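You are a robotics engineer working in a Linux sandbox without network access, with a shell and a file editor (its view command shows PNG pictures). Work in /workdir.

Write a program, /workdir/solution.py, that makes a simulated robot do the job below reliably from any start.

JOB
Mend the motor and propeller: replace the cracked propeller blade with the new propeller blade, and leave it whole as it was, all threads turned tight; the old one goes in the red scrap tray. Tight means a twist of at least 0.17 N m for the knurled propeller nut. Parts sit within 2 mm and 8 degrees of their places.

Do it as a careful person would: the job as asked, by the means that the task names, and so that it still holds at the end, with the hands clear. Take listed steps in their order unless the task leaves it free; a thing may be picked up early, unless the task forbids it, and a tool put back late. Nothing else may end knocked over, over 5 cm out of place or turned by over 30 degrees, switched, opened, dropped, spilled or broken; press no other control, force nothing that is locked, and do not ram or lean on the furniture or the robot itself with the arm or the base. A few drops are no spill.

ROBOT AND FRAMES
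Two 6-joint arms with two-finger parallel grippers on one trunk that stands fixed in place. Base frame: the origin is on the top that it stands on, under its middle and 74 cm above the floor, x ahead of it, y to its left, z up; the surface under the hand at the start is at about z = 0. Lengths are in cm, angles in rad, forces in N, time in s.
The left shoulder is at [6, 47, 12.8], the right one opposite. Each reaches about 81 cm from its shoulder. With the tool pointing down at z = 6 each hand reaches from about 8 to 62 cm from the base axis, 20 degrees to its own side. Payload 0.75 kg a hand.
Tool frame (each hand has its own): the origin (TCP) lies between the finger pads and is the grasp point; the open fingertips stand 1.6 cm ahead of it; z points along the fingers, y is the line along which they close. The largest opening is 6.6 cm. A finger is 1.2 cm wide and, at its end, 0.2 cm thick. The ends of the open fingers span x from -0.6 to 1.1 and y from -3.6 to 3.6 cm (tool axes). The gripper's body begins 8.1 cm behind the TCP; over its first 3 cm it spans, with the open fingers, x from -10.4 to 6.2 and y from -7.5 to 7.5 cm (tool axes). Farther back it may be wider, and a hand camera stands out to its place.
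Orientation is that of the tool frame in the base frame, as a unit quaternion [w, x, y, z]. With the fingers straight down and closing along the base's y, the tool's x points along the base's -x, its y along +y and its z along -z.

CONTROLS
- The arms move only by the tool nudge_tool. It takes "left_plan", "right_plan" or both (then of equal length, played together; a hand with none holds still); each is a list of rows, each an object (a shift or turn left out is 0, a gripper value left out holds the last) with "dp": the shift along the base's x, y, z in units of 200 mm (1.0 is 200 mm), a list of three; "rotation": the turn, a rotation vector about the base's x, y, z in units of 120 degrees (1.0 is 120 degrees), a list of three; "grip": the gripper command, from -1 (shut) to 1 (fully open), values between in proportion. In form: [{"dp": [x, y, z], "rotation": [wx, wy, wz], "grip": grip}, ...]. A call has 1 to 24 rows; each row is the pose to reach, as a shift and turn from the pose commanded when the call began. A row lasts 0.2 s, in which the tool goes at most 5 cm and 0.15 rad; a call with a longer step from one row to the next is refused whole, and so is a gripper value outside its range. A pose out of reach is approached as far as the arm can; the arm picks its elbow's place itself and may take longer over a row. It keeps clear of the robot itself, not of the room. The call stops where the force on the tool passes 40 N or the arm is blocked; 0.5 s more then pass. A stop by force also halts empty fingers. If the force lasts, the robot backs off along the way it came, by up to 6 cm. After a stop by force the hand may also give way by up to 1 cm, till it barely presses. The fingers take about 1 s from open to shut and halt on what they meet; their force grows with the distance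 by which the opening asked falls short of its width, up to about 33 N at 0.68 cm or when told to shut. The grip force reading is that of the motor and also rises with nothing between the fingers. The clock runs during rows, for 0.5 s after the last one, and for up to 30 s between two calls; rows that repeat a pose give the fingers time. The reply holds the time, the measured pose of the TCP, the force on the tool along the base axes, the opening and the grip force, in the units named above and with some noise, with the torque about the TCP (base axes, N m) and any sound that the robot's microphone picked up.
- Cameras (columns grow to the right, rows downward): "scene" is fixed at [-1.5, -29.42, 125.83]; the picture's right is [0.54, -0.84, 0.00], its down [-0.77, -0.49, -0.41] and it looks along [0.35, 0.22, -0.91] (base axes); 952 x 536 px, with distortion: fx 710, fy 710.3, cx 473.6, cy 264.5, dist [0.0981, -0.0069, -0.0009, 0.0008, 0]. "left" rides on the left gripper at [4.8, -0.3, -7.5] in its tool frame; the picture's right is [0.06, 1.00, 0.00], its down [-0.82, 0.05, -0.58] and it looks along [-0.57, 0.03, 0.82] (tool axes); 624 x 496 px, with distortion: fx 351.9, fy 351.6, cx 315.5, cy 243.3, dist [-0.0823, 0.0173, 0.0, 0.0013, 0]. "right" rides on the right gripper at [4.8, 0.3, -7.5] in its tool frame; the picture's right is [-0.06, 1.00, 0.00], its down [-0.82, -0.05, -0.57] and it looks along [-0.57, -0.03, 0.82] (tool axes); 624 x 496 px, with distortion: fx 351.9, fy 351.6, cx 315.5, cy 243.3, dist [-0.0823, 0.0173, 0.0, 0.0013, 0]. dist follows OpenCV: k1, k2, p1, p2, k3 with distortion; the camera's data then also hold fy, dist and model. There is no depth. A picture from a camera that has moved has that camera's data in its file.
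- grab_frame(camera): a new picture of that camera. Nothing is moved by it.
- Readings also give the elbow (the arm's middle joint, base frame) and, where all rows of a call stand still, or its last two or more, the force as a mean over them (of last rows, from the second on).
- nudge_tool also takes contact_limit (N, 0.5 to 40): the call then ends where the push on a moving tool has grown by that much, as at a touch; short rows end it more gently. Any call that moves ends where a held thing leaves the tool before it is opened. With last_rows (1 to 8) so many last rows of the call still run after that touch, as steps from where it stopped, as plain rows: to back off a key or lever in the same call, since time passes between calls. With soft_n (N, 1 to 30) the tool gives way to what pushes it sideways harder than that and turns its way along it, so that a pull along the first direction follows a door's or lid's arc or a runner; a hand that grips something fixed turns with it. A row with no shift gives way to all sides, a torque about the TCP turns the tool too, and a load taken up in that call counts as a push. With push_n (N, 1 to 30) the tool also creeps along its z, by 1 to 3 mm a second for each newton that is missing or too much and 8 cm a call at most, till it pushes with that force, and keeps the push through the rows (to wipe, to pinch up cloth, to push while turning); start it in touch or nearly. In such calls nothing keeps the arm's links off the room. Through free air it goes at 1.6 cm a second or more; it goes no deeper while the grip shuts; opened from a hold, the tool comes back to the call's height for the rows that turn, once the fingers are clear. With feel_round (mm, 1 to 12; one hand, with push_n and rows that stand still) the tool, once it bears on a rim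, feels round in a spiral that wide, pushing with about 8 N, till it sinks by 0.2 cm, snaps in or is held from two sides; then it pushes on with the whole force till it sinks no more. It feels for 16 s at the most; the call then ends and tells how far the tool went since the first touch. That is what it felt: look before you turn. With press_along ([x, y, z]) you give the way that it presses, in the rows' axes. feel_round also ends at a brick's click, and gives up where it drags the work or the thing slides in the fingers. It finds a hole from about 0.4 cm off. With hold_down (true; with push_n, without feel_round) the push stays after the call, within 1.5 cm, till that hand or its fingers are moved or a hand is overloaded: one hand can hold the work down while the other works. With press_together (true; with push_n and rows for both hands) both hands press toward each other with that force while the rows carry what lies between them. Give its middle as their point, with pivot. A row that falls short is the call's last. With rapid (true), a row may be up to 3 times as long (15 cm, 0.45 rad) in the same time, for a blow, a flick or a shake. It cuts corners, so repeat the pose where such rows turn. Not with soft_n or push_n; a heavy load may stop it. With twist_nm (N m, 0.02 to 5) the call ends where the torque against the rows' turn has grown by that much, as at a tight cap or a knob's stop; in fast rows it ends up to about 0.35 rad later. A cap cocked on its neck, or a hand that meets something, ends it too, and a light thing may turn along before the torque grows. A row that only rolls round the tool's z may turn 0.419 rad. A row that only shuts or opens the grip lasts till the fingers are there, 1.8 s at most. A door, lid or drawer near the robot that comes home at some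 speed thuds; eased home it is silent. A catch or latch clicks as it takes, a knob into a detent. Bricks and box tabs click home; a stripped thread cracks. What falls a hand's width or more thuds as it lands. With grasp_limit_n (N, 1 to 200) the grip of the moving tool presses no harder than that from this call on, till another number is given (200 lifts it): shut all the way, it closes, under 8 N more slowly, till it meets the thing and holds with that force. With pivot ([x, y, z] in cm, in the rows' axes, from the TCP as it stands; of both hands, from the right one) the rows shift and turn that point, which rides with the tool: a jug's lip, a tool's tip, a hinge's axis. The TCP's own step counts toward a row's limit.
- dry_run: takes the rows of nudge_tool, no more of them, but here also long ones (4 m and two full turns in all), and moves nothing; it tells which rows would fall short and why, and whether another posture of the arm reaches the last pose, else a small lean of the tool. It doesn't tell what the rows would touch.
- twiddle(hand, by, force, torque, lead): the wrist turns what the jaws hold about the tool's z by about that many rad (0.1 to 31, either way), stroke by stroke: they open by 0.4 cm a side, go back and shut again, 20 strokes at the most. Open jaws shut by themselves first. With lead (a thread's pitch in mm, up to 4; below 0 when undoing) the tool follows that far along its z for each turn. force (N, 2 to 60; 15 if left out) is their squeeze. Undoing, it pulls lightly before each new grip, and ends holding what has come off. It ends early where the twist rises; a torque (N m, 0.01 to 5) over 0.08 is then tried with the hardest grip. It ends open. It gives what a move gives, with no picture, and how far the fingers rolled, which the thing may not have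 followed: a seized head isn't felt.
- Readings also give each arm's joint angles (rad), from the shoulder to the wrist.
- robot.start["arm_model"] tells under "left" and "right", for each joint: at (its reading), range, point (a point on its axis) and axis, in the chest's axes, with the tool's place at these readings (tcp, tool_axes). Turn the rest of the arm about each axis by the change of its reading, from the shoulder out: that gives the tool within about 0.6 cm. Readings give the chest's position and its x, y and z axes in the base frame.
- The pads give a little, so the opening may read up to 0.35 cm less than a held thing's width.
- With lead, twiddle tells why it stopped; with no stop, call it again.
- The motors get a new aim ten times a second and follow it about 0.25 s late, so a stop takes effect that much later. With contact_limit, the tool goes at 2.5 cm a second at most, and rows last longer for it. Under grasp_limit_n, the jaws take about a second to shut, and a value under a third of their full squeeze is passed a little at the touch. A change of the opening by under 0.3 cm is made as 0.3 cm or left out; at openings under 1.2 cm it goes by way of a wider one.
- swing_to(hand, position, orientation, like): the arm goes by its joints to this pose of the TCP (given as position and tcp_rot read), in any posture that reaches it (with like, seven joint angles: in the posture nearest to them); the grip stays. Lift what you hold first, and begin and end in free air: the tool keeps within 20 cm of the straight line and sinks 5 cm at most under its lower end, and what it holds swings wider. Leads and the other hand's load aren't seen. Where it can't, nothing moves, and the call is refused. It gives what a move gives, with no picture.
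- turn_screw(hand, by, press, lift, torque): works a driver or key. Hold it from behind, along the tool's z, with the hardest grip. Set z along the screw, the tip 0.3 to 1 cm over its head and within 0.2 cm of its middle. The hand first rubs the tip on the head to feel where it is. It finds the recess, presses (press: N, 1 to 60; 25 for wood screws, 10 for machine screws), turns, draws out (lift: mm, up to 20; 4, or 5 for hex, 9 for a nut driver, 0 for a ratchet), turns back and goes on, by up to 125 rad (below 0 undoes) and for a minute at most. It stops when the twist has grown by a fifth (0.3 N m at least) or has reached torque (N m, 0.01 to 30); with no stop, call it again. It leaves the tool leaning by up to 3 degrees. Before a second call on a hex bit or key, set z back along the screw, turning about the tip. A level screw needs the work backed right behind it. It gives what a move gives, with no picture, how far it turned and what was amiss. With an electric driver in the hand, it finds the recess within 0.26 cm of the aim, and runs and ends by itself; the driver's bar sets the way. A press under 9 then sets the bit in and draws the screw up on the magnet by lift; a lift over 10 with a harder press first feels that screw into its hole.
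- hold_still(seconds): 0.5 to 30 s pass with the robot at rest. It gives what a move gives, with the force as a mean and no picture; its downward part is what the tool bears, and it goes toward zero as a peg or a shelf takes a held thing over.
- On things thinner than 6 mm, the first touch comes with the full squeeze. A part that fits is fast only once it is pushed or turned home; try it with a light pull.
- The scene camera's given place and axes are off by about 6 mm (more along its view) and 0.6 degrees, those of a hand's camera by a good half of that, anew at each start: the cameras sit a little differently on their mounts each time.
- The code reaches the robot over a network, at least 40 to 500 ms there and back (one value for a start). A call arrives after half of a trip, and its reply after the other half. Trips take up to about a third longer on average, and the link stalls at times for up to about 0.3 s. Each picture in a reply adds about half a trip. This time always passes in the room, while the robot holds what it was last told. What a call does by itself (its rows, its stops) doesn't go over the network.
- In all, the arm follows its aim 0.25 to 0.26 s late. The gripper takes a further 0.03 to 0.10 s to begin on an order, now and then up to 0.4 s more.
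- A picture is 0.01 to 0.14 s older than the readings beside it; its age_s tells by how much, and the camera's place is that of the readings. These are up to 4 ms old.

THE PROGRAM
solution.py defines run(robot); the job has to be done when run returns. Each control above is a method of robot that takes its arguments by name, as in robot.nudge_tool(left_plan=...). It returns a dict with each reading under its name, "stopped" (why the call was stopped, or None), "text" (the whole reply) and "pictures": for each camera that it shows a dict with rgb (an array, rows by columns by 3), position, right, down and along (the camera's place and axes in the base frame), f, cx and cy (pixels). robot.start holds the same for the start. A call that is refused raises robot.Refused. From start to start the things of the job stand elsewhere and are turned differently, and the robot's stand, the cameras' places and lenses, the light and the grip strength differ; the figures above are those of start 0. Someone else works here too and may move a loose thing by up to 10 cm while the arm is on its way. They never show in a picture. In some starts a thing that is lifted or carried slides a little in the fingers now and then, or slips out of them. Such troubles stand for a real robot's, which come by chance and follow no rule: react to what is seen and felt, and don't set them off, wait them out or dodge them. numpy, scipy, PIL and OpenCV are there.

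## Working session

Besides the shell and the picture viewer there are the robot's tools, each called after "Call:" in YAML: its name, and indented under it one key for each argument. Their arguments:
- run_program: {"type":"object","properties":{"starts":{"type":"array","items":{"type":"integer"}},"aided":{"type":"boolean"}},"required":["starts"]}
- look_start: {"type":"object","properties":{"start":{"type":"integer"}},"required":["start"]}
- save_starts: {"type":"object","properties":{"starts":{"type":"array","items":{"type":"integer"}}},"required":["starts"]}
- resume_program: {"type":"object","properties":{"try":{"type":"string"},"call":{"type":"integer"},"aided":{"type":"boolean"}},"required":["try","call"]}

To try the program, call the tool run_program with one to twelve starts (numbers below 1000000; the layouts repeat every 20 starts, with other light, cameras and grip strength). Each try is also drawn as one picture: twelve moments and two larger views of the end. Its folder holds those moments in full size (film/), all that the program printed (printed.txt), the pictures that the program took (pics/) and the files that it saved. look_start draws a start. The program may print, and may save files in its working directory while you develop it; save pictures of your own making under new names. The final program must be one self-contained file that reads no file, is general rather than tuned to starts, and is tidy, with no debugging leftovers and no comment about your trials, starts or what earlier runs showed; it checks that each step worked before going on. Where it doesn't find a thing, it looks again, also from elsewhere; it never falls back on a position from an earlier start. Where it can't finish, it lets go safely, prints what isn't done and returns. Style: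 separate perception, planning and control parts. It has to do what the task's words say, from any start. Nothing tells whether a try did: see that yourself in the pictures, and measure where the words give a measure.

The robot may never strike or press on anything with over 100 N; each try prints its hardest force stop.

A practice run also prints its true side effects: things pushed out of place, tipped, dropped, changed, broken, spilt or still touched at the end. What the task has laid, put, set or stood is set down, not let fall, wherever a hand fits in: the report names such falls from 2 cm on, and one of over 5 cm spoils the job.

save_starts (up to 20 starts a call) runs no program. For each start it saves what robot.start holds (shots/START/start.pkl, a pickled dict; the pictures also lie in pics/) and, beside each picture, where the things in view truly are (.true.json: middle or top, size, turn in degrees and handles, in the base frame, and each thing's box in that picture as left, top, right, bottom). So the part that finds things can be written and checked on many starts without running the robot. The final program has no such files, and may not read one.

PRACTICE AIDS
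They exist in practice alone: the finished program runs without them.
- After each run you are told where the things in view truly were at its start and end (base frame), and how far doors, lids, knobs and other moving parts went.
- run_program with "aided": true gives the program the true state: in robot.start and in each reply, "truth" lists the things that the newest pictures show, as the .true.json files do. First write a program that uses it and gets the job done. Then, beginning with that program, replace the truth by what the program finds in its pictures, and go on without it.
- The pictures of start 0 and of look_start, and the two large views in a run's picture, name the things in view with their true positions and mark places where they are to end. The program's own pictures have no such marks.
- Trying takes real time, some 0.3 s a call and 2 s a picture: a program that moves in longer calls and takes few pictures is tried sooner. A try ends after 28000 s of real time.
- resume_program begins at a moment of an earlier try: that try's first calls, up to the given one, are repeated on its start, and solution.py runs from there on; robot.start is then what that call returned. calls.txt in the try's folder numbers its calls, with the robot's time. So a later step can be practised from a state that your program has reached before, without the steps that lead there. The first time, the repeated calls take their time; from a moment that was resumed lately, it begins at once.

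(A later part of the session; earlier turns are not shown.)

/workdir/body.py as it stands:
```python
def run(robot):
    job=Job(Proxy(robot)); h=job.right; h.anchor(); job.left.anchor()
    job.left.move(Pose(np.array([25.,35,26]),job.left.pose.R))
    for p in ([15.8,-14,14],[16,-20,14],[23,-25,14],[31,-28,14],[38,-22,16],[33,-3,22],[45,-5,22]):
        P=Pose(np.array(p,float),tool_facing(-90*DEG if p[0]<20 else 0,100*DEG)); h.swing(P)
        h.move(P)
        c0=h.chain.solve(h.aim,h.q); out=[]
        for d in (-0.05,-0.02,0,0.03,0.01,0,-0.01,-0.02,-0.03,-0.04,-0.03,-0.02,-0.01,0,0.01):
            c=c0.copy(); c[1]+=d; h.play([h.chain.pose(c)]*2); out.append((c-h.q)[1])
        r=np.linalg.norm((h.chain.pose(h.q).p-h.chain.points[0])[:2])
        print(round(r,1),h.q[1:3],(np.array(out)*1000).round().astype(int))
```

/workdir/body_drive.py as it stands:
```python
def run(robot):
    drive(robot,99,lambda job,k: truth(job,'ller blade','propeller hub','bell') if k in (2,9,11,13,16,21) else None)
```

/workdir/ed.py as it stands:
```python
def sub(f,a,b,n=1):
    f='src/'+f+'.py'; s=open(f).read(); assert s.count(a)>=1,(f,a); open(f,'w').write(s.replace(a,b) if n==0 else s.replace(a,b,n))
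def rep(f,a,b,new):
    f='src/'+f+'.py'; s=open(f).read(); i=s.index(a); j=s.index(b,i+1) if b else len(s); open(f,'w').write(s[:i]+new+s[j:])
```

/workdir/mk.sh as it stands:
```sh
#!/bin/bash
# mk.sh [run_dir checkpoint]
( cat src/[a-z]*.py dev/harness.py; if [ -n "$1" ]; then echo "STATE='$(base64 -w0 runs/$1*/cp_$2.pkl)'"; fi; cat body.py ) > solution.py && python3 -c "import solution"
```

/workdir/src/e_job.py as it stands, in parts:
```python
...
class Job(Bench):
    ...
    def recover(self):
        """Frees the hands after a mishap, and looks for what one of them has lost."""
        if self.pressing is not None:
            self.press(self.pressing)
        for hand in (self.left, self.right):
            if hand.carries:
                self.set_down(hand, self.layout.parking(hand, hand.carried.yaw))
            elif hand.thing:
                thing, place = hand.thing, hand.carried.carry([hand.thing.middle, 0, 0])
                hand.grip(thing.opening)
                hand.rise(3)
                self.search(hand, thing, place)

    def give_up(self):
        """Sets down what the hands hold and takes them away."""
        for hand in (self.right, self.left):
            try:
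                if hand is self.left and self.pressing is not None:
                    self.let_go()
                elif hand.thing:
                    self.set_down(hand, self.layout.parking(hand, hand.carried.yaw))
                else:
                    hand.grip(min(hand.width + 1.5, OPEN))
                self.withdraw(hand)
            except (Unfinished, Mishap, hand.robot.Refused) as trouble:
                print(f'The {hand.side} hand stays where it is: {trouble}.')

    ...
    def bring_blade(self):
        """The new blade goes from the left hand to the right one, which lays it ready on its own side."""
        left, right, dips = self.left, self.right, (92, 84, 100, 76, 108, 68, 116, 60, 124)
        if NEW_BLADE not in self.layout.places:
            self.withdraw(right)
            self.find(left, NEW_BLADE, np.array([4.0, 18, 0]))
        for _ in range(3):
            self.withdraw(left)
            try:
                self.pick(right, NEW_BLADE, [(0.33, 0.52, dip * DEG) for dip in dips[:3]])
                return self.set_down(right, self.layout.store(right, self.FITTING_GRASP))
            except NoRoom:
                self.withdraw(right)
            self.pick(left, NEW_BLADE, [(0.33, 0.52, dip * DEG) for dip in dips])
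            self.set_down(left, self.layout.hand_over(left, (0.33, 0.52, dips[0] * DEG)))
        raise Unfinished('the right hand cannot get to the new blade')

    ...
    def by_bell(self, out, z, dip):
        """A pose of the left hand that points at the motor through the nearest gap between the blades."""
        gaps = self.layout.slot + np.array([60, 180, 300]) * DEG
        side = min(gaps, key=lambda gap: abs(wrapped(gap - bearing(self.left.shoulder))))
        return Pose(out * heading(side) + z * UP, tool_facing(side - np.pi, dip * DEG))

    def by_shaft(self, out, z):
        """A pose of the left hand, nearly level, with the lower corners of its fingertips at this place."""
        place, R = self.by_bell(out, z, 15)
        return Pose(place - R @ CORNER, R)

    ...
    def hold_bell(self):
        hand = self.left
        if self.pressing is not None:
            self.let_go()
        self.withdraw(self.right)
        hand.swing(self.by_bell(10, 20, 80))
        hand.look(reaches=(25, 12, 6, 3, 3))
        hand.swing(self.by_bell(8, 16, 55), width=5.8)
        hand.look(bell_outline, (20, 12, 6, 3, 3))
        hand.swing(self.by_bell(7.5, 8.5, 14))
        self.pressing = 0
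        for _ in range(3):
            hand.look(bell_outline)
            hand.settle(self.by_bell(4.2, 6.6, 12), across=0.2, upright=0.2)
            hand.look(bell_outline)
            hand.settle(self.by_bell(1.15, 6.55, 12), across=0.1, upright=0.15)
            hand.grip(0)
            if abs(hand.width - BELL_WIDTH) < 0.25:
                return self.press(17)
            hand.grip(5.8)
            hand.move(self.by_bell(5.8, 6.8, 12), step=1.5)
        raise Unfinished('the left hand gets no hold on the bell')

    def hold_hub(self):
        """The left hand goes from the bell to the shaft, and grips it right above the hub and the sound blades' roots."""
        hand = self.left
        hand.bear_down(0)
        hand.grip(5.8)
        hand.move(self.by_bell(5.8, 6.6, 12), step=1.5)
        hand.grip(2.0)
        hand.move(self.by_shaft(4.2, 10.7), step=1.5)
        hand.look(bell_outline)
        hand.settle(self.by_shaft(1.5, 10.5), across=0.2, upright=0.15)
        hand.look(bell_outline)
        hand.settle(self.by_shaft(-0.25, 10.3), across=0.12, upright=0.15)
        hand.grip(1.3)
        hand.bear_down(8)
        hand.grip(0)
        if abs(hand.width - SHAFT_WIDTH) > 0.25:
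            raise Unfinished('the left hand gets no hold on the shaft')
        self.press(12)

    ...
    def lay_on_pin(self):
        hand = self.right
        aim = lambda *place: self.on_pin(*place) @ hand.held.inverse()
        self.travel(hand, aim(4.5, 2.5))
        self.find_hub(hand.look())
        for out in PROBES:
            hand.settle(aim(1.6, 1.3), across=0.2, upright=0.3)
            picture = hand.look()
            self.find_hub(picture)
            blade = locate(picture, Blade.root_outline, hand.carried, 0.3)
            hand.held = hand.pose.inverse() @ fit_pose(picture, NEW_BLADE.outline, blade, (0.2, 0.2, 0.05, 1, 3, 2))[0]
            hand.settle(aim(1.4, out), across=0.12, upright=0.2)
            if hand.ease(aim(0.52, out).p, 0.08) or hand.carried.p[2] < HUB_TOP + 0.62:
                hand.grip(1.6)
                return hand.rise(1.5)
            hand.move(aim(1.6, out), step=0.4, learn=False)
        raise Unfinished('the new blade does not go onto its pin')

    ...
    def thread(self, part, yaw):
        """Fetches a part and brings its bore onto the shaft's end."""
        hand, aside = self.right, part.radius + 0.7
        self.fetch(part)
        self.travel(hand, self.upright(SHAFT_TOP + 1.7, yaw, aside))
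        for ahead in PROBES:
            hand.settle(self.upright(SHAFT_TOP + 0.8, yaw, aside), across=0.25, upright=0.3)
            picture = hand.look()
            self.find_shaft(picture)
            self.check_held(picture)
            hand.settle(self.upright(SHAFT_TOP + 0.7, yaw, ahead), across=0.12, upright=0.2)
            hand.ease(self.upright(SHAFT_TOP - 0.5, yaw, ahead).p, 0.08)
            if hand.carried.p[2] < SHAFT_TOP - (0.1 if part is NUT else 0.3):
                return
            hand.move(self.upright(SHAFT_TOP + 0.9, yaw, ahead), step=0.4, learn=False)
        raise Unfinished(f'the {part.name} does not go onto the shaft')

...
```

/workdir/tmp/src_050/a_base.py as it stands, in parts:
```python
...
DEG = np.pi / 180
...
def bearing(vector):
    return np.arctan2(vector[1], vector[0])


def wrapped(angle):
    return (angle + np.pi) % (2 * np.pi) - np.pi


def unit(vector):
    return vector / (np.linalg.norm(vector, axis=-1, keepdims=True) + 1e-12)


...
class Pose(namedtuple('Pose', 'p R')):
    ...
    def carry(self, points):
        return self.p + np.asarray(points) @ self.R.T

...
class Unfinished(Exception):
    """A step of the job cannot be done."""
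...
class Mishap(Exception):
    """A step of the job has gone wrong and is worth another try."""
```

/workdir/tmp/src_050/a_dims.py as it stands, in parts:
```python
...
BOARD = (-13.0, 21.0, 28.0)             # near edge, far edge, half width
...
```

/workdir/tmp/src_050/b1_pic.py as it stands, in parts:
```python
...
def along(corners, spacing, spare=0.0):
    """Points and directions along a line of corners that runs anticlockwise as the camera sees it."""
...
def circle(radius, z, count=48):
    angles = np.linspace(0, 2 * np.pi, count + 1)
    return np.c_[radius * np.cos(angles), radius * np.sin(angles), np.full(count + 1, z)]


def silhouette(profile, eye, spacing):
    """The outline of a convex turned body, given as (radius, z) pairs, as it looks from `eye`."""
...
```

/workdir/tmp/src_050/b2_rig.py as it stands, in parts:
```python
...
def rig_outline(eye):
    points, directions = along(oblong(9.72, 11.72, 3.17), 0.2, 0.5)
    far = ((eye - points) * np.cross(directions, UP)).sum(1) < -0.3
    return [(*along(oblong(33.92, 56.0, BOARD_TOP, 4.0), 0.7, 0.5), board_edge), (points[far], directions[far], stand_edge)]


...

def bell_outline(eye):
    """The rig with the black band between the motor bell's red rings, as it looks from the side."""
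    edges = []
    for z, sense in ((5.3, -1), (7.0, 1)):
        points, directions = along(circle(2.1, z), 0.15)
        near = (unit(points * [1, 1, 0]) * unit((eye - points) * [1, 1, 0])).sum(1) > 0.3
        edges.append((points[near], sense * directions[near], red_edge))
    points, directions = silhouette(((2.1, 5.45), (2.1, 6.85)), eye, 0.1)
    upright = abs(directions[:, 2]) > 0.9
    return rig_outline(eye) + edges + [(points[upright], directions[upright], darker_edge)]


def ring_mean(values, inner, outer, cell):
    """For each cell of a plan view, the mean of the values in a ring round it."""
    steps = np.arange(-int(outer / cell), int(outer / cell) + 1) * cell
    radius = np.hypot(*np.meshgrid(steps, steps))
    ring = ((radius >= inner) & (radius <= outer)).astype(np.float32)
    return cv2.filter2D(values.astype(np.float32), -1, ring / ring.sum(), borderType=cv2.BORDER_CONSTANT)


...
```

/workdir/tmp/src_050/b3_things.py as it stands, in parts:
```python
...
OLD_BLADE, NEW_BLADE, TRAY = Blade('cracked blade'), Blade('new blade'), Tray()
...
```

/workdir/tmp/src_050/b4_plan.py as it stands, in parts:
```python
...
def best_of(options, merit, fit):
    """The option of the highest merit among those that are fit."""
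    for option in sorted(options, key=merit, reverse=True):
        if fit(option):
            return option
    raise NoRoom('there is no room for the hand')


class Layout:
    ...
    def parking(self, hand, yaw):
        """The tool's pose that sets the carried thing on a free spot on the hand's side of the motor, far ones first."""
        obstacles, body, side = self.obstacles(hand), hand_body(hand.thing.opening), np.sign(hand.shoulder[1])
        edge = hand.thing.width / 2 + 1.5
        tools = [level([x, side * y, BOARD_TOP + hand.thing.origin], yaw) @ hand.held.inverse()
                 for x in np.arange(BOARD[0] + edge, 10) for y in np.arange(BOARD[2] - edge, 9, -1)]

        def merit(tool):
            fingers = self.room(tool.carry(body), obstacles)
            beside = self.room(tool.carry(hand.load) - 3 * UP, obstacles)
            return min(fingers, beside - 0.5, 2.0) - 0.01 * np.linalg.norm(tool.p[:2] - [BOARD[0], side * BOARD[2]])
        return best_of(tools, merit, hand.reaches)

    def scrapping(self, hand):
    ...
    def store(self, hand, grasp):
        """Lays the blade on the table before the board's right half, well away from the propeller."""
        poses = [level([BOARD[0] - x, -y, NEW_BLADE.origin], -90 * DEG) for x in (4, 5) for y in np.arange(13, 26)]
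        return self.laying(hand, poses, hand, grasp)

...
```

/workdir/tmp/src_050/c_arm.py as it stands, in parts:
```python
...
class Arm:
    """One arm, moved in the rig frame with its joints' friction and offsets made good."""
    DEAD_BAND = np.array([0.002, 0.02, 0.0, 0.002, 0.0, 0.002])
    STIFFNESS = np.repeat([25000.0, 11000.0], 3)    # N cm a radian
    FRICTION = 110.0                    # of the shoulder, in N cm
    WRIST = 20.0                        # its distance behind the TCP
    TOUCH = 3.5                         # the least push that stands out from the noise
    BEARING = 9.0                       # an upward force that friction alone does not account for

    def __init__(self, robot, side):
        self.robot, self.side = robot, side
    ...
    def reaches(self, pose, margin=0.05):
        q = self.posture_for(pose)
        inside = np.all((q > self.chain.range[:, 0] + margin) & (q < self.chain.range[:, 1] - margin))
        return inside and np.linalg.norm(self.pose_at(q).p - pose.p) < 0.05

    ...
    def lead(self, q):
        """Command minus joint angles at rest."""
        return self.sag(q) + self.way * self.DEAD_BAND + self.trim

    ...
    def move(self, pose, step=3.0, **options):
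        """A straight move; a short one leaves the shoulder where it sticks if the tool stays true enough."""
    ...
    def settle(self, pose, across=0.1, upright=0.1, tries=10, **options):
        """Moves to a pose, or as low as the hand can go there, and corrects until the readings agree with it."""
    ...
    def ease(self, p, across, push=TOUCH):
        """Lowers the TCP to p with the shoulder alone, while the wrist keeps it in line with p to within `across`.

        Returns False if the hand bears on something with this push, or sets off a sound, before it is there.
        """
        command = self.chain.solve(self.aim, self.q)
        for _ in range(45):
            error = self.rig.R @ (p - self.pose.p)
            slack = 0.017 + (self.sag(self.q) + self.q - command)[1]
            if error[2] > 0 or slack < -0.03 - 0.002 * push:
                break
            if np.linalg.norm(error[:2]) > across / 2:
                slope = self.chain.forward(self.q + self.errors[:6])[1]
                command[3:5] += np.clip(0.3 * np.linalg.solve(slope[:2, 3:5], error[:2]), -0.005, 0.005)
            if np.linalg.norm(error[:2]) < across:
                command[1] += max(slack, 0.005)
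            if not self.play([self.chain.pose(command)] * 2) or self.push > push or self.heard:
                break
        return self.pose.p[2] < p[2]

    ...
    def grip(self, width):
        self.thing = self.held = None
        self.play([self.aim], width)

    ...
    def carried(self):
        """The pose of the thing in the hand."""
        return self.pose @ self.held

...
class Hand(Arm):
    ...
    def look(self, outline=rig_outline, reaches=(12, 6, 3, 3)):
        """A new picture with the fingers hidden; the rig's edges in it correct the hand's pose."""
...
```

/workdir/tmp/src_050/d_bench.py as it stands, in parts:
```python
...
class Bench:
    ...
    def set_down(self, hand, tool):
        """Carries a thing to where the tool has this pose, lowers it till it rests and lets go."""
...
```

Call:
run_program:
  starts: [67,62,58,27]
  aided: true

```text
start 67: the program ran to its end; ended at 170 s after 122 calls; force stops 0; side effects: none; picture: runs/051_start67/film.png
truly, at the start (base frame, cm): black cross mount middle [33.0, -1.5, 4.8], turned -90.0 degrees; red motor bell middle [33.0, -1.5, 8.8], turned -90.0 degrees; silver drive collar middle [33.0, -1.5, 8.2], turned -90.0 degrees; grey propeller hub middle [33.0, -1.5, 9.2], turned 180.0 degrees; propeller blade middle [41.5, 16.4, 1.5], turned -90.0 degrees; propeller blade middle [36.1, -6.8, 9.3], turned -60.0 degrees; propeller blade middle [36.1, 3.8, 9.3], turned 60.0 degrees; white spinner back plate middle [33.0, -1.5, 10.9], turned -90.0 degrees; orange spinner middle [33.0, -1.5, 13.3], turned -90.0 degrees; cracked propeller blade middle [26.9, -1.5, 9.3], turned 180.0 degrees; red scrap tray top [36.8, -14.8, 1.6], turned -176.0 degrees; motor stand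 middle [33.0, -1.5, 3.0], turned -90.0 degrees; motor building board middle [37.0, -1.5, 0.6], turned -90.0 degrees; red scrap tray middle [36.8, -14.8, 2.3], turned 4.0 degrees; motor leaflet middle [66.2, -1.7, 13.3], turned -90.0 degrees; blue club t-shirt middle [30.0, -48.2, 5.3], its own corners (two of the hem, then the upper outer ends) [[42.1, -46.1, 5.5], [41.7, -52.6, 5.0], [33.0, -55.3, 5.1], [33.5, -41.0, 5.3]], the middle of its top edge [42.6, -48.2, 4.9], 27% lying open
truly, at the end (base frame, cm): black cross mount middle [33.0, -1.5, 4.8], turned -90.0 degrees; red motor bell middle [33.0, -1.5, 8.8], turned -90.0 degrees; silver drive collar middle [33.0, -1.5, 8.2], turned -90.0 degrees; grey propeller hub middle [33.0, -1.5, 9.2], turned 180.0 degrees; propeller blade middle [41.5, 16.4, 1.5], turned -90.0 degrees; propeller blade middle [36.1, -6.8, 9.3], turned -60.0 degrees; propeller blade middle [36.1, 3.8, 9.3], turned 60.0 degrees; white spinner back plate middle [33.0, -1.5, 10.9], turned -90.0 degrees; orange spinner middle [33.0, -1.5, 13.3], turned -90.0 degrees; cracked propeller blade middle [26.9, -1.5, 9.3], turned 180.0 degrees; red scrap tray top [36.8, -14.8, 1.6], turned -176.0 degrees; red scrap tray middle [36.8, -14.8, 2.3], turned 4.0 degrees; motor stand middle [33.0, -1.5, 3.0], turned -90.0 degrees; motor building board middle [37.0, -1.5, 0.6], turned -90.0 degrees; motor leaflet middle [66.2, -1.7, 13.3], turned -90.0 degrees; blue club t-shirt middle [30.0, -48.2, 5.3], its own corners (two of the hem, then the upper outer ends) [[42.1, -46.1, 5.5], [41.7, -52.6, 5.0], [33.0, -55.3, 5.1], [33.5, -41.0, 5.3]], the middle of its top edge [42.6, -48.2, 4.9], 27% lying open
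34.3 [-0.12  2.02] [-32  -3  -4  -3 -25 -28 -28 -31 -28 -31 -21 -10   0   0   1]
28.6 [-0.29  2.2 ] [-24   1   0  -2 -23 -28 -26 -25 -21 -24 -14  -4   2   2  -2]
27.6 [-0.17  2.05] [-23   4   3   2 -18 -22 -30 -27 -26 -24 -14  -4   1   0   3]
31.4 [-0.01  1.88] [-33  -3   1   2 -19 -28 -34 -27 -30 -28 -17  -7   3  -1   3]
40.7 [0.26 1.44] [-40  -9  -3  -6 -25 -36 -35 -34 -37 -33 -23 -13  -3  -1  -3]
51.0 [0.77 0.45] [-43 -10   2  17  -9 -21 -35 -39 -47 -58 -47 -29 -19  -9  -2]
52.1 [0.78 0.43] [-49 -29 -19 -12 -31 -31 -51 -44 -34 -33 -32 -19  -7   9  -3]

start 62: the program ran to its end; ended at 144 s after 122 calls; force stops 0; side effects: none; picture: runs/051_start62/film.png
truly, at the start (base frame, cm): black cross mount middle [33.0, -1.5, 4.8], turned -90.0 degrees; red motor bell middle [33.0, -1.5, 8.8], turned -90.0 degrees; silver drive collar middle [33.0, -1.5, 8.2], turned -90.0 degrees; grey propeller hub middle [33.0, -1.5, 9.2], turned -180.0 degrees; propeller blade middle [41.5, 16.4, 1.5], turned -90.0 degrees; propeller blade middle [36.1, -6.8, 9.3], turned -60.0 degrees; propeller blade middle [36.1, 3.8, 9.3], turned 60.0 degrees; blue hub plate middle [33.0, -1.5, 10.1], turned -90.0 degrees; white spinner back plate middle [33.0, -1.5, 10.9], turned -90.0 degrees; orange spinner middle [33.0, -1.5, 13.3], turned -90.0 degrees; cracked propeller blade middle [26.9, -1.5, 9.3], turned -180.0 degrees; red scrap tray top [45.5, -20.5, 1.6], turned 90.0 degrees; motor stand middle [33.0, -1.5, 3.0], turned -90.0 degrees; motor building board middle [37.0, -1.5, 0.6], turned -90.0 degrees; red scrap tray middle [45.5, -20.5, 2.3], turned -90.0 degrees; motor leaflet middle [66.5, 1.6, 13.3], turned -89.0 degrees
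truly, at the end (base frame, cm): black cross mount middle [33.0, -1.5, 4.8], turned -90.0 degrees; red motor bell middle [33.0, -1.5, 8.8], turned -90.0 degrees; silver drive collar middle [33.0, -1.5, 8.2], turned -90.0 degrees; grey propeller hub middle [33.0, -1.5, 9.2], turned -180.0 degrees; propeller blade middle [41.5, 16.4, 1.5], turned -90.0 degrees; propeller blade middle [36.1, -6.8, 9.3], turned -60.0 degrees; propeller blade middle [36.1, 3.8, 9.3], turned 60.0 degrees; blue hub plate middle [33.0, -1.5, 10.1], turned -90.0 degrees; white spinner back plate middle [33.0, -1.5, 10.9], turned -90.0 degrees; orange spinner middle [33.0, -1.5, 13.3], turned -90.0 degrees; cracked propeller blade middle [26.9, -1.5, 9.3], turned -180.0 degrees; red scrap tray top [45.5, -20.5, 1.6], turned 90.0 degrees; motor stand middle [33.0, -1.5, 3.0], turned -90.0 degrees; motor building board middle [37.0, -1.5, 0.6], turned -90.0 degrees; red scrap tray middle [45.5, -20.5, 2.3], turned -90.0 degrees; motor leaflet middle [66.5, 1.6, 13.3], turned -89.0 degrees
34.3 [-0.12  2.02] [-31  -3   2   1 -19 -26 -30 -32 -32 -28 -18  -8   0   3  -1]
28.6 [-0.3  2.2] [-25   5  -2   1 -20 -21 -20 -20 -21 -21 -10  -1   5   5   3]
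27.7 [-0.16  2.04] [-22   0  -1   0 -20 -29 -26 -25 -29 -24 -14  -3   4  -3  -1]
31.3 [-0.01  1.88] [-33  -5  -5  -6 -25 -33 -32 -31 -29 -29 -18  -8  -1  -2  -1]
40.7 [0.26 1.44] [-41 -10  -1  -1 -22 -32 -42 -40 -43 -43 -31 -22 -10  -1  -3]
50.8 [0.74 0.41] [-39  -5   2   9 -23 -30 -48 -50 -68 -63 -35 -38 -25 -14   2]
52.0 [0.82 0.42] [-43  -8 -12 -32 -52 -63 -71 -70 -56 -47 -40 -31 -17  -4   2]

start 58: the program ran to its end; ended at 132 s after 122 calls; force stops 0; side effects: none; picture: runs/051_start58/film.png
truly, at the start (base frame, cm): black cross mount middle [33.0, -6.5, 4.8], turned -90.0 degrees; red motor bell middle [33.0, -6.5, 8.8], turned -90.0 degrees; silver drive collar middle [33.0, -6.5, 8.2], turned -90.0 degrees; grey propeller hub middle [33.0, -6.5, 9.2], turned 180.0 degrees; propeller blade middle [41.5, 11.4, 1.5], turned -90.0 degrees; propeller blade middle [36.1, -11.8, 9.3], turned -60.0 degrees; propeller blade middle [36.1, -1.2, 9.3], turned 60.0 degrees; blue hub plate middle [33.0, -6.5, 10.1], turned -90.0 degrees; white spinner back plate middle [33.0, -6.5, 10.9], turned -90.0 degrees; orange spinner middle [33.0, -6.5, 13.3], turned -90.0 degrees; cracked propeller blade middle [26.9, -6.5, 9.3], turned -180.0 degrees; red scrap tray top [45.5, -25.5, 1.6], turned 90.0 degrees; motor stand middle [33.0, -6.5, 3.0], turned -90.0 degrees; motor building board middle [37.0, -6.5, 0.6], turned -90.0 degrees; red scrap tray middle [45.5, -25.5, 2.3], turned -90.0 degrees; motor leaflet middle [66.6, -8.4, 13.3], turned -91.0 degrees
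truly, at the end (base frame, cm): black cross mount middle [33.0, -6.5, 4.8], turned -90.0 degrees; red motor bell middle [33.0, -6.5, 8.8], turned -90.0 degrees; silver drive collar middle [33.0, -6.5, 8.2], turned -90.0 degrees; grey propeller hub middle [33.0, -6.5, 9.2], turned 180.0 degrees; propeller blade middle [41.5, 11.4, 1.5], turned -90.0 degrees; propeller blade middle [36.1, -11.8, 9.3], turned -60.0 degrees; propeller blade middle [36.1, -1.2, 9.3], turned 60.0 degrees; blue hub plate middle [33.0, -6.5, 10.1], turned -90.0 degrees; white spinner back plate middle [33.0, -6.5, 10.9], turned -90.0 degrees; orange spinner middle [33.0, -6.5, 13.3], turned -90.0 degrees; cracked propeller blade middle [26.9, -6.5, 9.3], turned -180.0 degrees; red scrap tray top [45.5, -25.5, 1.6], turned 90.0 degrees; motor stand middle [33.0, -6.5, 3.0], turned -90.0 degrees; motor building board middle [37.0, -6.5, 0.6], turned -90.0 degrees; red scrap tray middle [45.5, -25.5, 2.3], turned -90.0 degrees; motor leaflet middle [66.6, -8.4, 13.3], turned -91.0 degrees
34.4 [-0.12  2.01] [-30  -1  -1   3 -17 -27 -34 -32 -32 -31 -21 -11   0   3   0]
28.6 [-0.29  2.19] [-26   2   3  -1 -21 -24 -25 -23 -26 -23 -12  -3   5   0   2]
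27.7 [-0.17  2.04] [-28   2  -2  -2 -22 -27 -28 -22 -31 -25 -15  -5   4   3   2]
31.6 [-0.01  1.88] [-31  -1  -2  -1 -21 -31 -34 -35 -34 -34 -22 -13  -3   3   0]
40.8 [0.26 1.44] [-43 -12  -2   1 -19 -29 -38 -39 -44 -40 -31 -21 -11  -2  -2]
51.2 [0.76 0.44] [-43 -12   2   0 -26 -34 -43 -48 -47 -47 -38 -25 -17  -9   4]
52.2 [0.89 0.29] [-39 -27 -24 -24 -36 -51 -72 -56 -26 -37 -32 -21 -19  -6  -9]

start 27: the program ran to its end; ended at 135 s after 122 calls; force stops 0; side effects: none; picture: runs/051_start27/film.png
truly, at the start (base frame, cm): black cross mount middle [33.0, -1.5, 4.8], turned -90.0 degrees; red motor bell middle [33.0, -1.5, 8.8], turned -90.0 degrees; silver drive collar middle [33.0, -1.5, 8.2], turned -90.0 degrees; grey propeller hub middle [33.0, -1.5, 9.2], turned 180.0 degrees; propeller blade middle [41.5, 16.4, 1.5], turned -90.0 degrees; propeller blade middle [36.1, -6.8, 9.3], turned -60.0 degrees; propeller blade middle [36.1, 3.8, 9.3], turned 60.0 degrees; blue hub plate middle [33.0, -1.5, 10.1], turned -90.0 degrees; white spinner back plate middle [33.0, -1.5, 10.9], turned -90.0 degrees; orange spinner middle [33.0, -1.5, 13.3], turned -90.0 degrees; cracked propeller blade middle [26.9, -1.5, 9.3], turned 180.0 degrees; red scrap tray top [36.8, -14.8, 1.6], turned -176.0 degrees; red scrap tray middle [36.8, -14.8, 2.3], turned 4.0 degrees; motor stand middle [33.0, -1.5, 3.0], turned -90.0 degrees; motor building board middle [37.0, -1.5, 0.6], turned -90.0 degrees; blue club t-shirt middle [30.0, -48.2, 5.3], its own corners (two of the hem, then the upper outer ends) [[42.1, -46.1, 5.5], [41.7, -52.6, 5.0], [33.0, -55.3, 5.1], [33.5, -41.0, 5.3]], the middle of its top edge [42.6, -48.2, 4.9], 27% lying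 open
truly, at the end (base frame, cm): black cross mount middle [33.0, -1.5, 4.8], turned -90.0 degrees; red motor bell middle [33.0, -1.5, 8.8], turned -90.0 degrees; silver drive collar middle [33.0, -1.5, 8.2], turned -90.0 degrees; grey propeller hub middle [33.0, -1.5, 9.2], turned 180.0 degrees; propeller blade middle [41.5, 16.4, 1.5], turned -90.0 degrees; propeller blade middle [36.1, -6.8, 9.3], turned -60.0 degrees; propeller blade middle [36.1, 3.8, 9.3], turned 60.0 degrees; white spinner back plate middle [33.0, -1.5, 10.9], turned -90.0 degrees; orange spinner middle [33.0, -1.5, 13.3], turned -90.0 degrees; cracked propeller blade middle [26.9, -1.5, 9.3], turned 180.0 degrees; red scrap tray top [36.8, -14.8, 1.6], turned -176.0 degrees; red scrap tray middle [36.8, -14.8, 2.3], turned 4.0 degrees; motor stand middle [33.0, -1.5, 3.0], turned -90.0 degrees; motor building board middle [37.0, -1.5, 0.6], turned -90.0 degrees; motor leaflet middle [66.2, -1.7, 13.3], turned -90.0 degrees; blue club t-shirt middle [30.0, -48.2, 5.3], its own corners (two of the hem, then the upper outer ends) [[42.1, -46.1, 5.5], [41.7, -52.6, 5.0], [33.0, -55.3, 5.1], [33.5, -41.0, 5.3]], the middle of its top edge [42.6, -48.2, 4.9], 27% lying open
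34.4 [-0.09  2.01] [-29  -1   1   2 -17 -27 -33 -32 -28 -25 -15  -5  -2  -2   1]
28.6 [-0.3   2.19] [-22   7   2   3 -16 -22 -25 -27 -21 -21 -11  -1   3   1   2]
27.8 [-0.14  2.03] [-27   1  -2  -2 -23 -26 -28 -29 -26 -26 -17  -6  -2   3  -2]
31.4 [-0.04  1.89] [-31   0  -4  -2 -23 -26 -26 -30 -30 -28 -17  -7   2  -3  -2]
40.7 [0.26 1.45] [-39  -7  -1  -1 -22 -33 -38 -40 -36 -40 -29 -19  -8  -3  -2]
51.3 [0.78 0.42] [-43  -6 -14  -8 -27 -28 -52 -47 -43 -40 -27 -13 -10 -27  -3]
51.8 [0.83 0.3 ] [-39 -20 -39  -4 -32  14 -18  -9 -24 -48 -15 -18   9   7  16]
```

```bash
cd /workdir && cp body_drive.py body.py && python3 - <<'E'
from ed import *
sub('c_arm',"DEAD_BAND = np.array([0.002, 0.02, 0.0, 0.002, 0.0, 0.002])","DEAD_BAND = np.array([0.002, 0.0, 0.0, 0.002, 0.0, 0.002])")
sub('c_arm','''        """Command minus joint angles at rest."""
        return self.sag(q) + self.way * self.DEAD_BAND + self.trim''','''        """Command minus joint angles at rest; the shoulder's friction grows with the weight that it bears."""
        sag = self.sag(q)
        return sag + self.way * (self.DEAD_BAND - sag * [0, 0.85, 0, 0, 0, 0]) + self.trim''')
sub('c_arm',"slack = 0.017 + (self.sag(self.q) + self.q - command)[1]","slack = (0.3 * self.sag(self.q) + self.q - command)[1]")
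rep('b2_rig','def bell_outline','def ring_mean','''def bell_outline(eye):
    """The rig with the rims of the motor bell's two red rings, as it looks from the side."""
    edges = []
    for radius, z, sense in [(2.1, 5.05, -1), (2.1, 6.75, 1), (1.9, 7.7, -1)][:3 if eye[2] > 8.2 else 2]:
        points, directions = along(circle(radius, z), 0.15)
        near = (unit(points * [1, 1, 0]) * unit((eye - points) * [1, 1, 0])).sum(1) > 0.3
        edges.append((points[near], sense * directions[near], red_edge))
    points, directions = silhouette(((2.1, 5.2), (2.1, 6.6)), eye, 0.1)
    upright = abs(directions[:, 2]) > 0.9
    return rig_outline(eye) + edges + [(points[upright], directions[upright], darker_edge)]


''')
E
cat src/b1_pic.py | sed -n 1,238p; cat an35.py; cat dv.py
```

```text
# ---------------------------------------------------------------------------
# Perception: pictures, colours and edges
# ---------------------------------------------------------------------------
class Picture:
    """A picture with its lens and the camera's pose."""

    def __init__(self, shot, brown=None):
        self.rgb = shot['rgb'].astype(np.float32)
        self.focal = np.array([shot['f'], shot.get('fy', shot['f'])])
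        self.centre = np.array([shot['cx'], shot['cy']])
        self.dist = np.array(shot.get('dist', np.zeros(5)), float)
        axes = Rotation.from_matrix(np.array([shot['right'], shot['down'], shot['along']]).T).as_matrix()
        self.camera = Pose(np.array(shot['position'], float), axes)
        self.clear = np.ones(self.rgb.shape[:2], bool)
        self.balance(brown)

    def balance(self, known):
        """Finds the board's brown; where the camera has shown it before, only its brightness is taken anew."""
        self.brown = np.array([120.0, 92.0, 69.0]) if known is None else known
        smooth = cv2.GaussianBlur(self.rgb, (0, 0), 0.8)
        red, blue, light = self.tone(smooth)
        board = (np.hypot(red, blue) < (0.2 if known is None else 0.07)) & (abs(light) < 0.4)
        if board.sum() > 2000:
            self.brown = np.median(smooth[board] + 2, 0) if known is None else known * np.exp(np.median(light[board]))

    def tone(self, colours):
        """Redness, blueness and lightness, all as log ratios to the board's brown."""
        ratio = np.log((colours + 2) / self.brown)
        return np.array([ratio[..., 0] - ratio[..., 1], ratio[..., 2] - ratio[..., 1], ratio[..., 1]])

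    def pixels(self, seen):
        """Pixels of points that are given in the camera's axes."""
        depth = np.maximum(seen[..., 2], 1e-3)
        x, y = seen[..., 0] / depth, seen[..., 1] / depth
        k1, k2, p1, p2, k3 = self.dist
        r2 = np.minimum(x * x + y * y, 2.0)
        gain = 1 + r2 * (k1 + r2 * (k2 + r2 * k3))
        return np.stack([x * gain + 2 * p1 * x * y + p2 * (r2 + 2 * x * x),
                         y * gain + 2 * p2 * x * y + p1 * (r2 + 2 * y * y)], -1) * self.focal + self.centre

    def project(self, points):
        return self.pixels((points - self.camera.p) @ self.camera.R)

    def hide(self, points):
        """Takes what lies behind the convex body with these corners out of view."""
        seen = self.camera.inverse().carry(points)
        if seen[:, 2].min() > 1:
            hull = cv2.convexHull(np.round(self.pixels(seen)).astype(np.int32))
            self.clear = cv2.fillConvexPoly(self.clear.astype(np.uint8), hull, 0) > 0

    def shows(self, pixels, margin=2):
        size = np.array(self.rgb.shape[1::-1]) - 1
        column, row = np.moveaxis(np.clip(pixels + 0.5, 0, size).astype(int), -1, 0)
        return np.all((pixels > margin) & (pixels < size - margin), -1) & self.clear[row, column]

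    def colours(self, pixels):
        pixels = pixels.astype(np.float32)
        return cv2.remap(self.rgb, pixels[..., 0], pixels[..., 1], cv2.INTER_LINEAR, borderMode=cv2.BORDER_REPLICATE)

    def share(self, points, colour):
        """The share of these points, as far as they are in view, that has the colour."""
        pixels = self.project(points)[None]
        shown = self.shows(pixels)
        return (colour(self.tone(self.colours(pixels))) * shown).sum() / max(shown.sum(), 0.2 * len(points))

    def plan_view(self, middle, half, cell):
        """A level square round `middle` as the picture shows it: its points, their tones and which are in view."""
        steps = np.arange(-half, half + cell / 2, cell)
        points = middle + np.stack(np.meshgrid(steps, steps, [0.0]), -1)[:, :, 0]
        pixels = self.project(points)
        return points, self.tone(self.colours(pixels)), self.shows(pixels)

    def seek(self, pixels, normals, reach, test):
        """Along each outward normal, the distance to the edge that `test` likes best, and how much it does."""
        steps = np.arange(-np.ceil(reach) - 4, np.ceil(reach) + 5)
        line = pixels[:, None] + normals[:, None] * steps[:, None]
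        beside = normals[:, None, ::-1] * [1, -1]
        profile = sum(self.colours(line + k * beside) for k in (-1, 0, 1)) / 3
        sums, at = np.cumsum(np.pad(profile, ((0, 0), (1, 0), (0, 0))), 1), np.arange(4, len(steps) - 4)
        inner, outer = (sums[:, at] - sums[:, at - 3]) / 3, (sums[:, at + 4] - sums[:, at + 1]) / 3
        liking = test(self.tone(inner), self.tone(outer)) * self.shows(line[:, at], 4)
        contrast = np.linalg.norm(np.log((inner + 10) / (outer + 10)), axis=2)
        best = np.argmax(liking * contrast ** 0.5 * (1 - 0.3 * (steps[at] / (reach + 1)) ** 2), 1)
        offset = steps[at][best]
        for _ in range(2):
            near = self.colours(pixels[:, None] + normals[:, None] * (offset[:, None] + np.arange(-3.5, 3.6, 0.5))[..., None])
            inner, outer = near[:, :3].mean(1), near[:, -3:].mean(1)
            share = ((near[:, 3:-3].mean(1) - outer) * (inner - outer)).sum(1) / (((inner - outer) ** 2).sum(1) + 1e-3)
            offset = offset + np.clip((share - 0.5) * 4.5, -1.5, 1.5)
        return offset, liking[np.arange(len(pixels)), best]


def is_board(tone):
    return ramp(np.hypot(tone[0], tone[1]), 0.22, 0.14) * ramp(tone[2], -0.9, -0.65) * ramp(tone[2], 0.6, 0.45)


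def is_blue(tone):
    return ramp(tone[1] - tone[0], 0.5, 0.75)


def is_grey(tone):
    return ramp(tone[1] - tone[0], 0.1, 0.22) * ramp(tone[1] - tone[0], 0.8, 0.6)


def is_white(tone):
    return is_grey(tone) * ramp(tone[2], -0.1, 0.25)


def is_steel(tone):
    return np.maximum(is_grey(tone), ramp(tone[2], 0.3, 0.6) * ramp(np.hypot(tone[0], tone[1]), 0.5, 0.4))


def is_orange(tone):
    return ramp(tone[0], 0.25, 0.45) * ramp(tone[0] + tone[1], 0.6, 0.4)


def is_red(tone):
    return ramp(tone[0], 0.25, 0.4) * ramp(tone[0] + tone[1], 0.35, 0.55)


def is_floor(tone):
    """Board, table or tray, in shade or in glare."""
    brown = ramp(np.hypot(tone[0], tone[1]), 0.22, 0.14) * ramp(tone[2], -1.5, -1.2)
    glaring = ramp(np.hypot(tone[0] + 0.15, tone[1]), 0.22, 0.14) * ramp(tone[2], 0.3, 0.45)
    return np.maximum.reduce([brown, glaring, is_red(tone)])


def is_brass(tone):
    return ramp(tone[1], -0.2, -0.4) * ramp(tone[0], 0.4, 0.25)


def is_yellow(tone):
    glaring = ramp(tone[0] + tone[1], -0.18, -0.3) * ramp(tone[2], 0.3, 0.45)
    return np.maximum(ramp(tone[1], -0.15, -0.4) * ramp(tone[0], 0.25, 0.1) * ramp(tone[2], 0.0, 0.25), glaring)


def edge_of(colour):
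    return lambda inner, outer: colour(inner) * (1 - colour(outer))


def any_edge(inner, outer):
    return ramp(np.linalg.norm(inner - outer, axis=0), 0.04, 0.2)


def darker_edge(inner, outer):
    return ramp(outer[2] - inner[2], 0.05, 0.3)


def lighter_edge(inner, outer):
    return darker_edge(outer, inner)


def red_edge(inner, outer):
    return is_red(inner) * ramp(inner[0] + inner[2] - outer[0] - outer[2], 0.2, 0.6)


def board_edge(inner, outer):
    return is_board(inner) * ramp(outer[2] - inner[2], 0.15, 0.28) * ramp(np.hypot(*(outer - inner)[:2]), 0.2, 0.13)


def stand_edge(inner, outer):
    return is_blue(inner) * is_board(outer)


def finger_edge(inner, outer):
    return ramp(inner[2], -0.35, -0.6) * ramp(outer[2] - inner[2], 0.25, 0.5)


def along(corners, spacing, spare=0.0):
    """Points and directions along a line of corners that runs anticlockwise as the camera sees it."""
    corners = np.asarray(corners, float)
    sides = np.diff(corners, axis=0)
    ends = np.r_[0, np.cumsum(np.linalg.norm(sides, axis=1))]
    at = np.arange(spacing / 2, ends[-1], spacing)
    side = np.searchsorted(ends, at, 'right') - 1
    keep = (at - ends[side] >= spare) & (ends[side + 1] - at >= spare)
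    return (corners[side] + unit(sides)[side] * (at - ends[side])[:, None])[keep], unit(sides)[side][keep]


def oblong(length, width, z, x=0.0):
    return np.array([[x + i * length / 2, j * width / 2, z] for i, j in ((-1, -1), (1, -1), (1, 1), (-1, 1), (-1, -1))])


def circle(radius, z, count=48):
    angles = np.linspace(0, 2 * np.pi, count + 1)
    return np.c_[radius * np.cos(angles), radius * np.sin(angles), np.full(count + 1, z)]


def silhouette(profile, eye, spacing):
    """The outline of a convex turned body, given as (radius, z) pairs, as it looks from `eye`."""
    cloud = np.vstack([circle(radius, z, 72)[:-1] for radius, z in profile])
    ahead = unit(cloud.mean(0) - eye)
    right = unit(np.cross(ahead, [0.6, 0.8, 0.01]) if abs(ahead[2]) > 0.7 else np.cross(ahead, UP))
    flat = (cloud - eye) @ np.array([right, np.cross(right, ahead)]).T / ((cloud - eye) @ ahead)[:, None]
    hull = cv2.convexHull(flat.astype(np.float32), returnPoints=False)[:, 0]
    return along(cloud[np.r_[hull, hull[0]]], spacing)


def fit_outline(picture, outline, camera, unknowns, reaches):
    """Lays a model's outline on the picture's edges.

    camera(x) is the camera's pose in the model's frame, with x in standard deviations from what is
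    expected; outline(eye) lists the edges as (points, directions, test).
    Returns x, its covariance and, for each edge, the share of its points in view that agree with the picture.
    """
    x, spread = np.zeros(unknowns), np.eye(unknowns)
    for reach in reaches:
        eye, axes = camera(x)
        found, counts = [], []
        for index, (points, directions, test) in enumerate(outline(eye)):
            seen = (points - eye) @ axes
            pixels = picture.pixels(seen)
            normals = unit(picture.pixels(seen + 1e-3 * directions @ axes) - pixels)[:, ::-1] * [-1, 1]
            use = (seen[:, 2] > 2) & picture.shows(pixels, 4 - reach / 2)
            counts.append(use.sum())
            if use.any():
                offset, liking = picture.seek(pixels[use], normals[use], reach, test)
                edge = pixels[use] + normals[use] * offset[:, None]
                found.append(np.c_[points[use], edge, normals[use], np.full(len(edge), index)][liking > 0.3])
        found = np.vstack(found + [np.zeros((0, 8))])
        if len(found) < 8:
            return np.zeros(unknowns), np.eye(unknowns), np.zeros(len(counts))

        def misfit(x):
            eye, axes = camera(x)
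            return ((picture.pixels((found[:, :3] - eye) @ axes) - found[:, 3:5]) * found[:, 5:7]).sum(1)

        scale = reach / 6
        for _ in range(5):
            error = misfit(x)
            slope = np.array([misfit(x + 1e-3 * step) - error for step in np.eye(unknowns)]).T / 1e-3
            weight = 1 / (1 + (error / scale) ** 2) / (2 * scale) ** 2
            spread = np.linalg.inv(slope.T @ (weight[:, None] * slope) + np.eye(unknowns))
            x = x - spread @ (slope.T @ (weight * error) + x)
    agreeing = np.bincount(found[abs(misfit(x)) < 1.0, 7].astype(int), minlength=len(counts))
    return x, spread, agreeing / np.maximum(counts, 1)


from an26 import *
ims=[]
for run,st in (('049',22),('050',51)):
    A=looks(run,st); ns=[n for n,m in A.items() if m['side']=='left' and 5.5<m['width']<6][:3]
    for n in ns:
        m=A[n]; P=pic(m); P.rgb=255*(P.rgb/255)**.7; print(n,m['jump'],m['agreeing'],m['tool'][0])
        im=drawp(P,lambda e:[along(circle(2.15,9.8),.2),along(circle(2.15,8.6),.2),along(circle(1.9,7.7),.2)],level([0,0,0]),None,(255,0,255),k=2)
        im=drawp(P,bell_outline,level([0,0,0]),im,k=2)
        ims.append(cropat(P,im,[0,0,6],260))
mont(ims,'tmp/m.png',3)
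import sys,glob,pickle,json,os
os.chdir('/workdir')
for _f in sorted(glob.glob('src/[a-z]*.py')): exec(compile(open(_f).read(),_f,'exec'))
from mont import mont
from plot import plot
np.set_printoptions(suppress=True,linewidth=220,precision=2)
def draw(pic,edges,cam=None,im=None,col=(0,255,0),k=1):
    im=cv2.resize(pic.rgb[...,::-1].astype(np.uint8),None,fx=k,fy=k,interpolation=cv2.INTER_CUBIC) if im is None else im
    eye,ax=cam or pic.camera
    for e in edges:
        for u in pic.pixels((e[0]-eye)@ax):
            if np.all(np.abs(u)<5000): cv2.circle(im,tuple(np.round(((u+0.5)*k-0.5)*16).astype(int)),12,col,-1,cv2.LINE_AA,4)
    return im
def old(path,side):
    pic,rep,mnt,dp,dR=pickle.load(open(path,'rb')); P=Picture(pic); g=given_mount(side)
    Rr=P.R@g[1].T; pr=P.p-Rr@g[0]; Rt=dR@Rr
    P.R=Rt@mnt[0]; P.p=pr+dp+Rt@mnt[1]-[33,-1.5,0]; return P
def free(P,outline=None,reaches=(25,12,6,3,3),s=(0.5,0.03)):
    p0,R0=P.p.copy(),P.R.copy()
    cam=lambda x:(p0+s[0]*x[:3],turn(s[1]*x[3:])@R0)
    x,C,a=fit_outline(P,outline or rig_outline,cam,6,reaches); P.p,P.R=cam(x); return x,C,a
def load(path):
    d=pickle.load(open(path,'rb')); P=object.__new__(Picture); P.__dict__.update(d); P.rgb=P.rgb.astype(np.float32); P.__dict__.setdefault('clear',np.ones(P.rgb.shape[:2],bool))
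    if 'p' in d: P.camera=Pose(d['p'],d['R']); fingers(P)
    return P
def sheet(paths,cols=3,scale=1.0,crop=None,out='tmp/m.png'):
    ims=[]
    for f in paths:
        im=load(f).rgb[...,::-1].astype(np.uint8)
        if crop: im=im[crop[1]:crop[3],crop[0]:crop[2]]
        im=cv2.resize(np.ascontiguousarray(im),None,fx=scale,fy=scale,interpolation=cv2.INTER_CUBIC if scale>1 else cv2.INTER_AREA)
        cv2.putText(im,os.path.basename(f)[:-4],(4,14),cv2.FONT_HERSHEY_SIMPLEX,0.5,(0,255,0),1); ims.append(im)
    mont(ims,out,cols)
def planimg(P,mid,half,k=100,gamma=0.7,grid=0.5):
    pts,_,_=P.plan_view(np.array(mid,float),half,1/k); im=P.colours(P.project(pts))[::-1,:,::-1]; im=np.ascontiguousarray((255*(im/255)**gamma).astype(np.uint8))
    n=im.shape[0]
    for g in np.arange(-20,20,grid):
        for h in np.arange(-20,20,grid):
            x=(g-mid[0]+half)*k;y=n-1-(h-mid[1]+half)*k
            if 0<=x<n and 0<=y<n: cv2.circle(im,(int(round(x)),int(round(y))),2 if g%1==0 and h%1==0 else 1,(0,0,255) if g==0 or h==0 else (0,255,0),-1)
    return im
def L(run,name): return load(glob.glob(f'runs/{run}*/{name}.pkl')[0])
def drawp(P,outline,pose,im=None,col=(0,255,0),k=2):
    cam=pose.inverse()@P.camera; return draw(P,outline(cam.p),cam,im,col,k)
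def cropat(P,im,pt,h,k=2):
    u=((P.project(np.array(pt,float))+.5)*k).astype(int); im=np.pad(im,((h,h),(h,h),(0,0))); u=np.clip(u,0,np.array(im.shape[1::-1])-2*h); return np.ascontiguousarray(im[u[1]:u[1]+2*h,u[0]:u[0]+2*h])
def ypr(R): return Rotation.from_matrix(R).as_euler('ZYX',degrees=True)
def fingers(P):
    T=Pose(*P.tool)
    for s in (1,-1):
        pts=np.vstack([FINGER,FINGER[1:3]+[0,0.2,0],[[-1.6,1.3,-2.9],[1.6,4.5,-2.5],[-1.5,6,-3]]])
        P.hide(T.p+(pts*[1,s,1]+[0,s*P.width/2,0])@T.R.T)
def looks(run,start=None):
    d=glob.glob(f'runs/{run}_start{"*" if start is None else start}')[0]; out={}
    with open(d+'/looks.pkl','rb') as f:
        while True:
            try: m=pickle.load(f)
            except EOFError: break
            m['dir']=d; out[m['n']]=m
    files=sorted([f for f in glob.glob(d+'/pics/*.png') if not os.path.basename(f).startswith('000')],key=lambda f:int(os.path.basename(f).split('_')[0]))
    for i,m in enumerate(out.values()): m['file']=files[m['k']-1] if 'k' in m else files[i+len(files)-len(out)]
    return out
def pic(m,hide=True):
    P=object.__new__(Picture); P.__dict__.update(m); P.camera=Pose(*m['camera'])
    P.rgb=cv2.imread(m['file'])[...,::-1].astype(np.float32); P.clear=np.ones(P.rgb.shape[:2],bool)
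    if hide:
        for c in finger_bodies(m['width']): P.hide(Pose(*m['tool']).carry(c))
    return P
def view(run,ns,start=None,cols=3,scale=0.7,crop=None,fn=None):
    A=looks(run,start); ims=[]
    for n in (ns if not isinstance(ns,range) else [n for n in A if n in ns]):
        P=pic(A[n]); im=P.rgb[...,::-1].astype(np.uint8) if fn is None else fn(P)
        if crop: im=im[crop[1]:crop[3],crop[0]:crop[2]]
        im=cv2.resize(np.ascontiguousarray(im),None,fx=scale,fy=scale,interpolation=cv2.INTER_CUBIC if scale>1 else cv2.INTER_AREA)
        cv2.putText(im,str(n),(4,14),cv2.FONT_HERSHEY_SIMPLEX,0.5,(0,255,0),1); ims.append(im)
    mont(ims,'tmp/m.png',cols)
```

```bash
cd /workdir && python3 - <<'E'
from ed import *
sub('e_job','''        gaps = self.layout.slot + np.array([60, 180, 300]) * DEG
        side = min(gaps, key=lambda gap: abs(wrapped(gap - bearing(self.left.shoulder))))
''','''        straight = bearing(self.left.shoulder)
        gaps = wrapped(self.layout.slot + np.array([60, 180, 300]) * DEG - straight)
        side = straight + np.clip(min(gaps, key=abs), -12 * DEG, 12 * DEG)
''')
sub('e_job','by_bell(7.5, 8.5, 14)','by_bell(7.5, 8.3, 14)')
sub('e_job','by_bell(4.2, 6.6, 12)','by_bell(4.2, 6.35, 12)')
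sub('e_job','by_bell(1.15, 6.55, 12)','by_bell(1.15, 6.3, 12)')
sub('e_job','by_bell(5.8, 6.8, 12)','by_bell(5.8, 6.55, 12)')
sub('e_job','by_bell(5.8, 6.6, 12)','by_bell(5.8, 6.35, 12)')
sub('e_job','''        hand.move(self.by_shaft(4.2, 10.7), step=1.5)
        hand.look(bell_outline)
        hand.settle(self.by_shaft(1.5, 10.5), across=0.2, upright=0.15)
        hand.look(bell_outline)
        hand.settle(self.by_shaft(-0.25, 10.3), across=0.12, upright=0.15)
        hand.grip(1.3)
''','''        hand.settle(self.by_shaft(4.2, 10.9), across=0.3, upright=0.3)
        hand.look(bell_outline)
        hand.settle(self.by_shaft(1.5, 10.9), across=0.2, upright=0.2)
        hand.look(bell_outline)
        hand.settle(self.by_shaft(-0.25, 10.8), across=0.12, upright=0.2)
        hand.grip(1.3)
        hand.settle(self.by_shaft(-0.25, 10.15), across=0.15, upright=0.15, step=0.3, tries=3)
''')
sub('e_job',"raise Unfinished('the new blade does not go onto its pin')","raise Mishap('the new blade does not go onto its pin')")
sub('e_job',"raise Unfinished(f'the {part.name} does not go onto the shaft')","raise Mishap(f'the {part.name} does not go onto the shaft')")
sub('b4_plan','''        return best_of(tools, merit, hand.reaches)
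''','''        on_board = lambda x, y, _: BOARD[0] + 1.2 < x and abs(y) < BOARD[2] - 1.2
        return best_of(tools, merit, lambda tool: all(on_board(*point) for point in tool.carry(hand.load)) and hand.reaches(tool))
''')
E
grep -n "^\[4\]\|^\[10\]\|^\[13\]" runs/050_start{51,59,40,67}/log.txt; ./mk.sh
```

```text
runs/050_start51/log.txt:25:[4] hold the bell #89 t149 p15
runs/050_start51/log.txt:57:[10] hold the hub down #268 t440 p29
runs/050_start59/log.txt:32:[4] hold the bell #96 t146 p18
runs/050_start59/log.txt:65:[10] hold the hub down #285 t423 p32
runs/050_start59/log.txt:82:[13] fit the new blade #349 t507 p41
runs/050_start40/log.txt:35:[4] hold the bell #104 t170 p21
runs/050_start40/log.txt:67:[10] hold the hub down #278 t456 p35
runs/050_start67/log.txt:26:[4] hold the bell #86 t150 p15
runs/050_start67/log.txt:58:[10] hold the hub down #246 t429 p29
runs/050_start67/log.txt:71:[13] fit the new blade #303 t523 p38
```

```bash
cd /workdir && python3 - <<'E'
from ed import *
sub('e_job','''            if hand.carries:
                self.set_down(hand, self.layout.parking(hand, hand.carried.yaw))
''','''            if hand.carries:
                self.put_aside(hand)
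''')
sub('e_job','''                elif hand.thing:
                    self.set_down(hand, self.layout.parking(hand, hand.carried.yaw))
''','''                elif hand.thing:
                    self.put_aside(hand)
''')
sub('e_job','''    def give_up(self):''','''    def put_aside(self, hand):
        if hand is self.right and hand.thing is NEW_BLADE:
            self.set_down(hand, self.layout.store(hand, self.FITTING_GRASP))
        else:
            self.set_down(hand, self.layout.parking(hand, hand.carried.yaw))

    def give_up(self):''')
sub('e_job',"return self.set_down(right, self.layout.store(right, self.FITTING_GRASP))","return self.put_aside(right)")
E
./mk.sh; rm -rf tmp/src_052; cp -r src tmp/src_052
```

```text
(no output)
```

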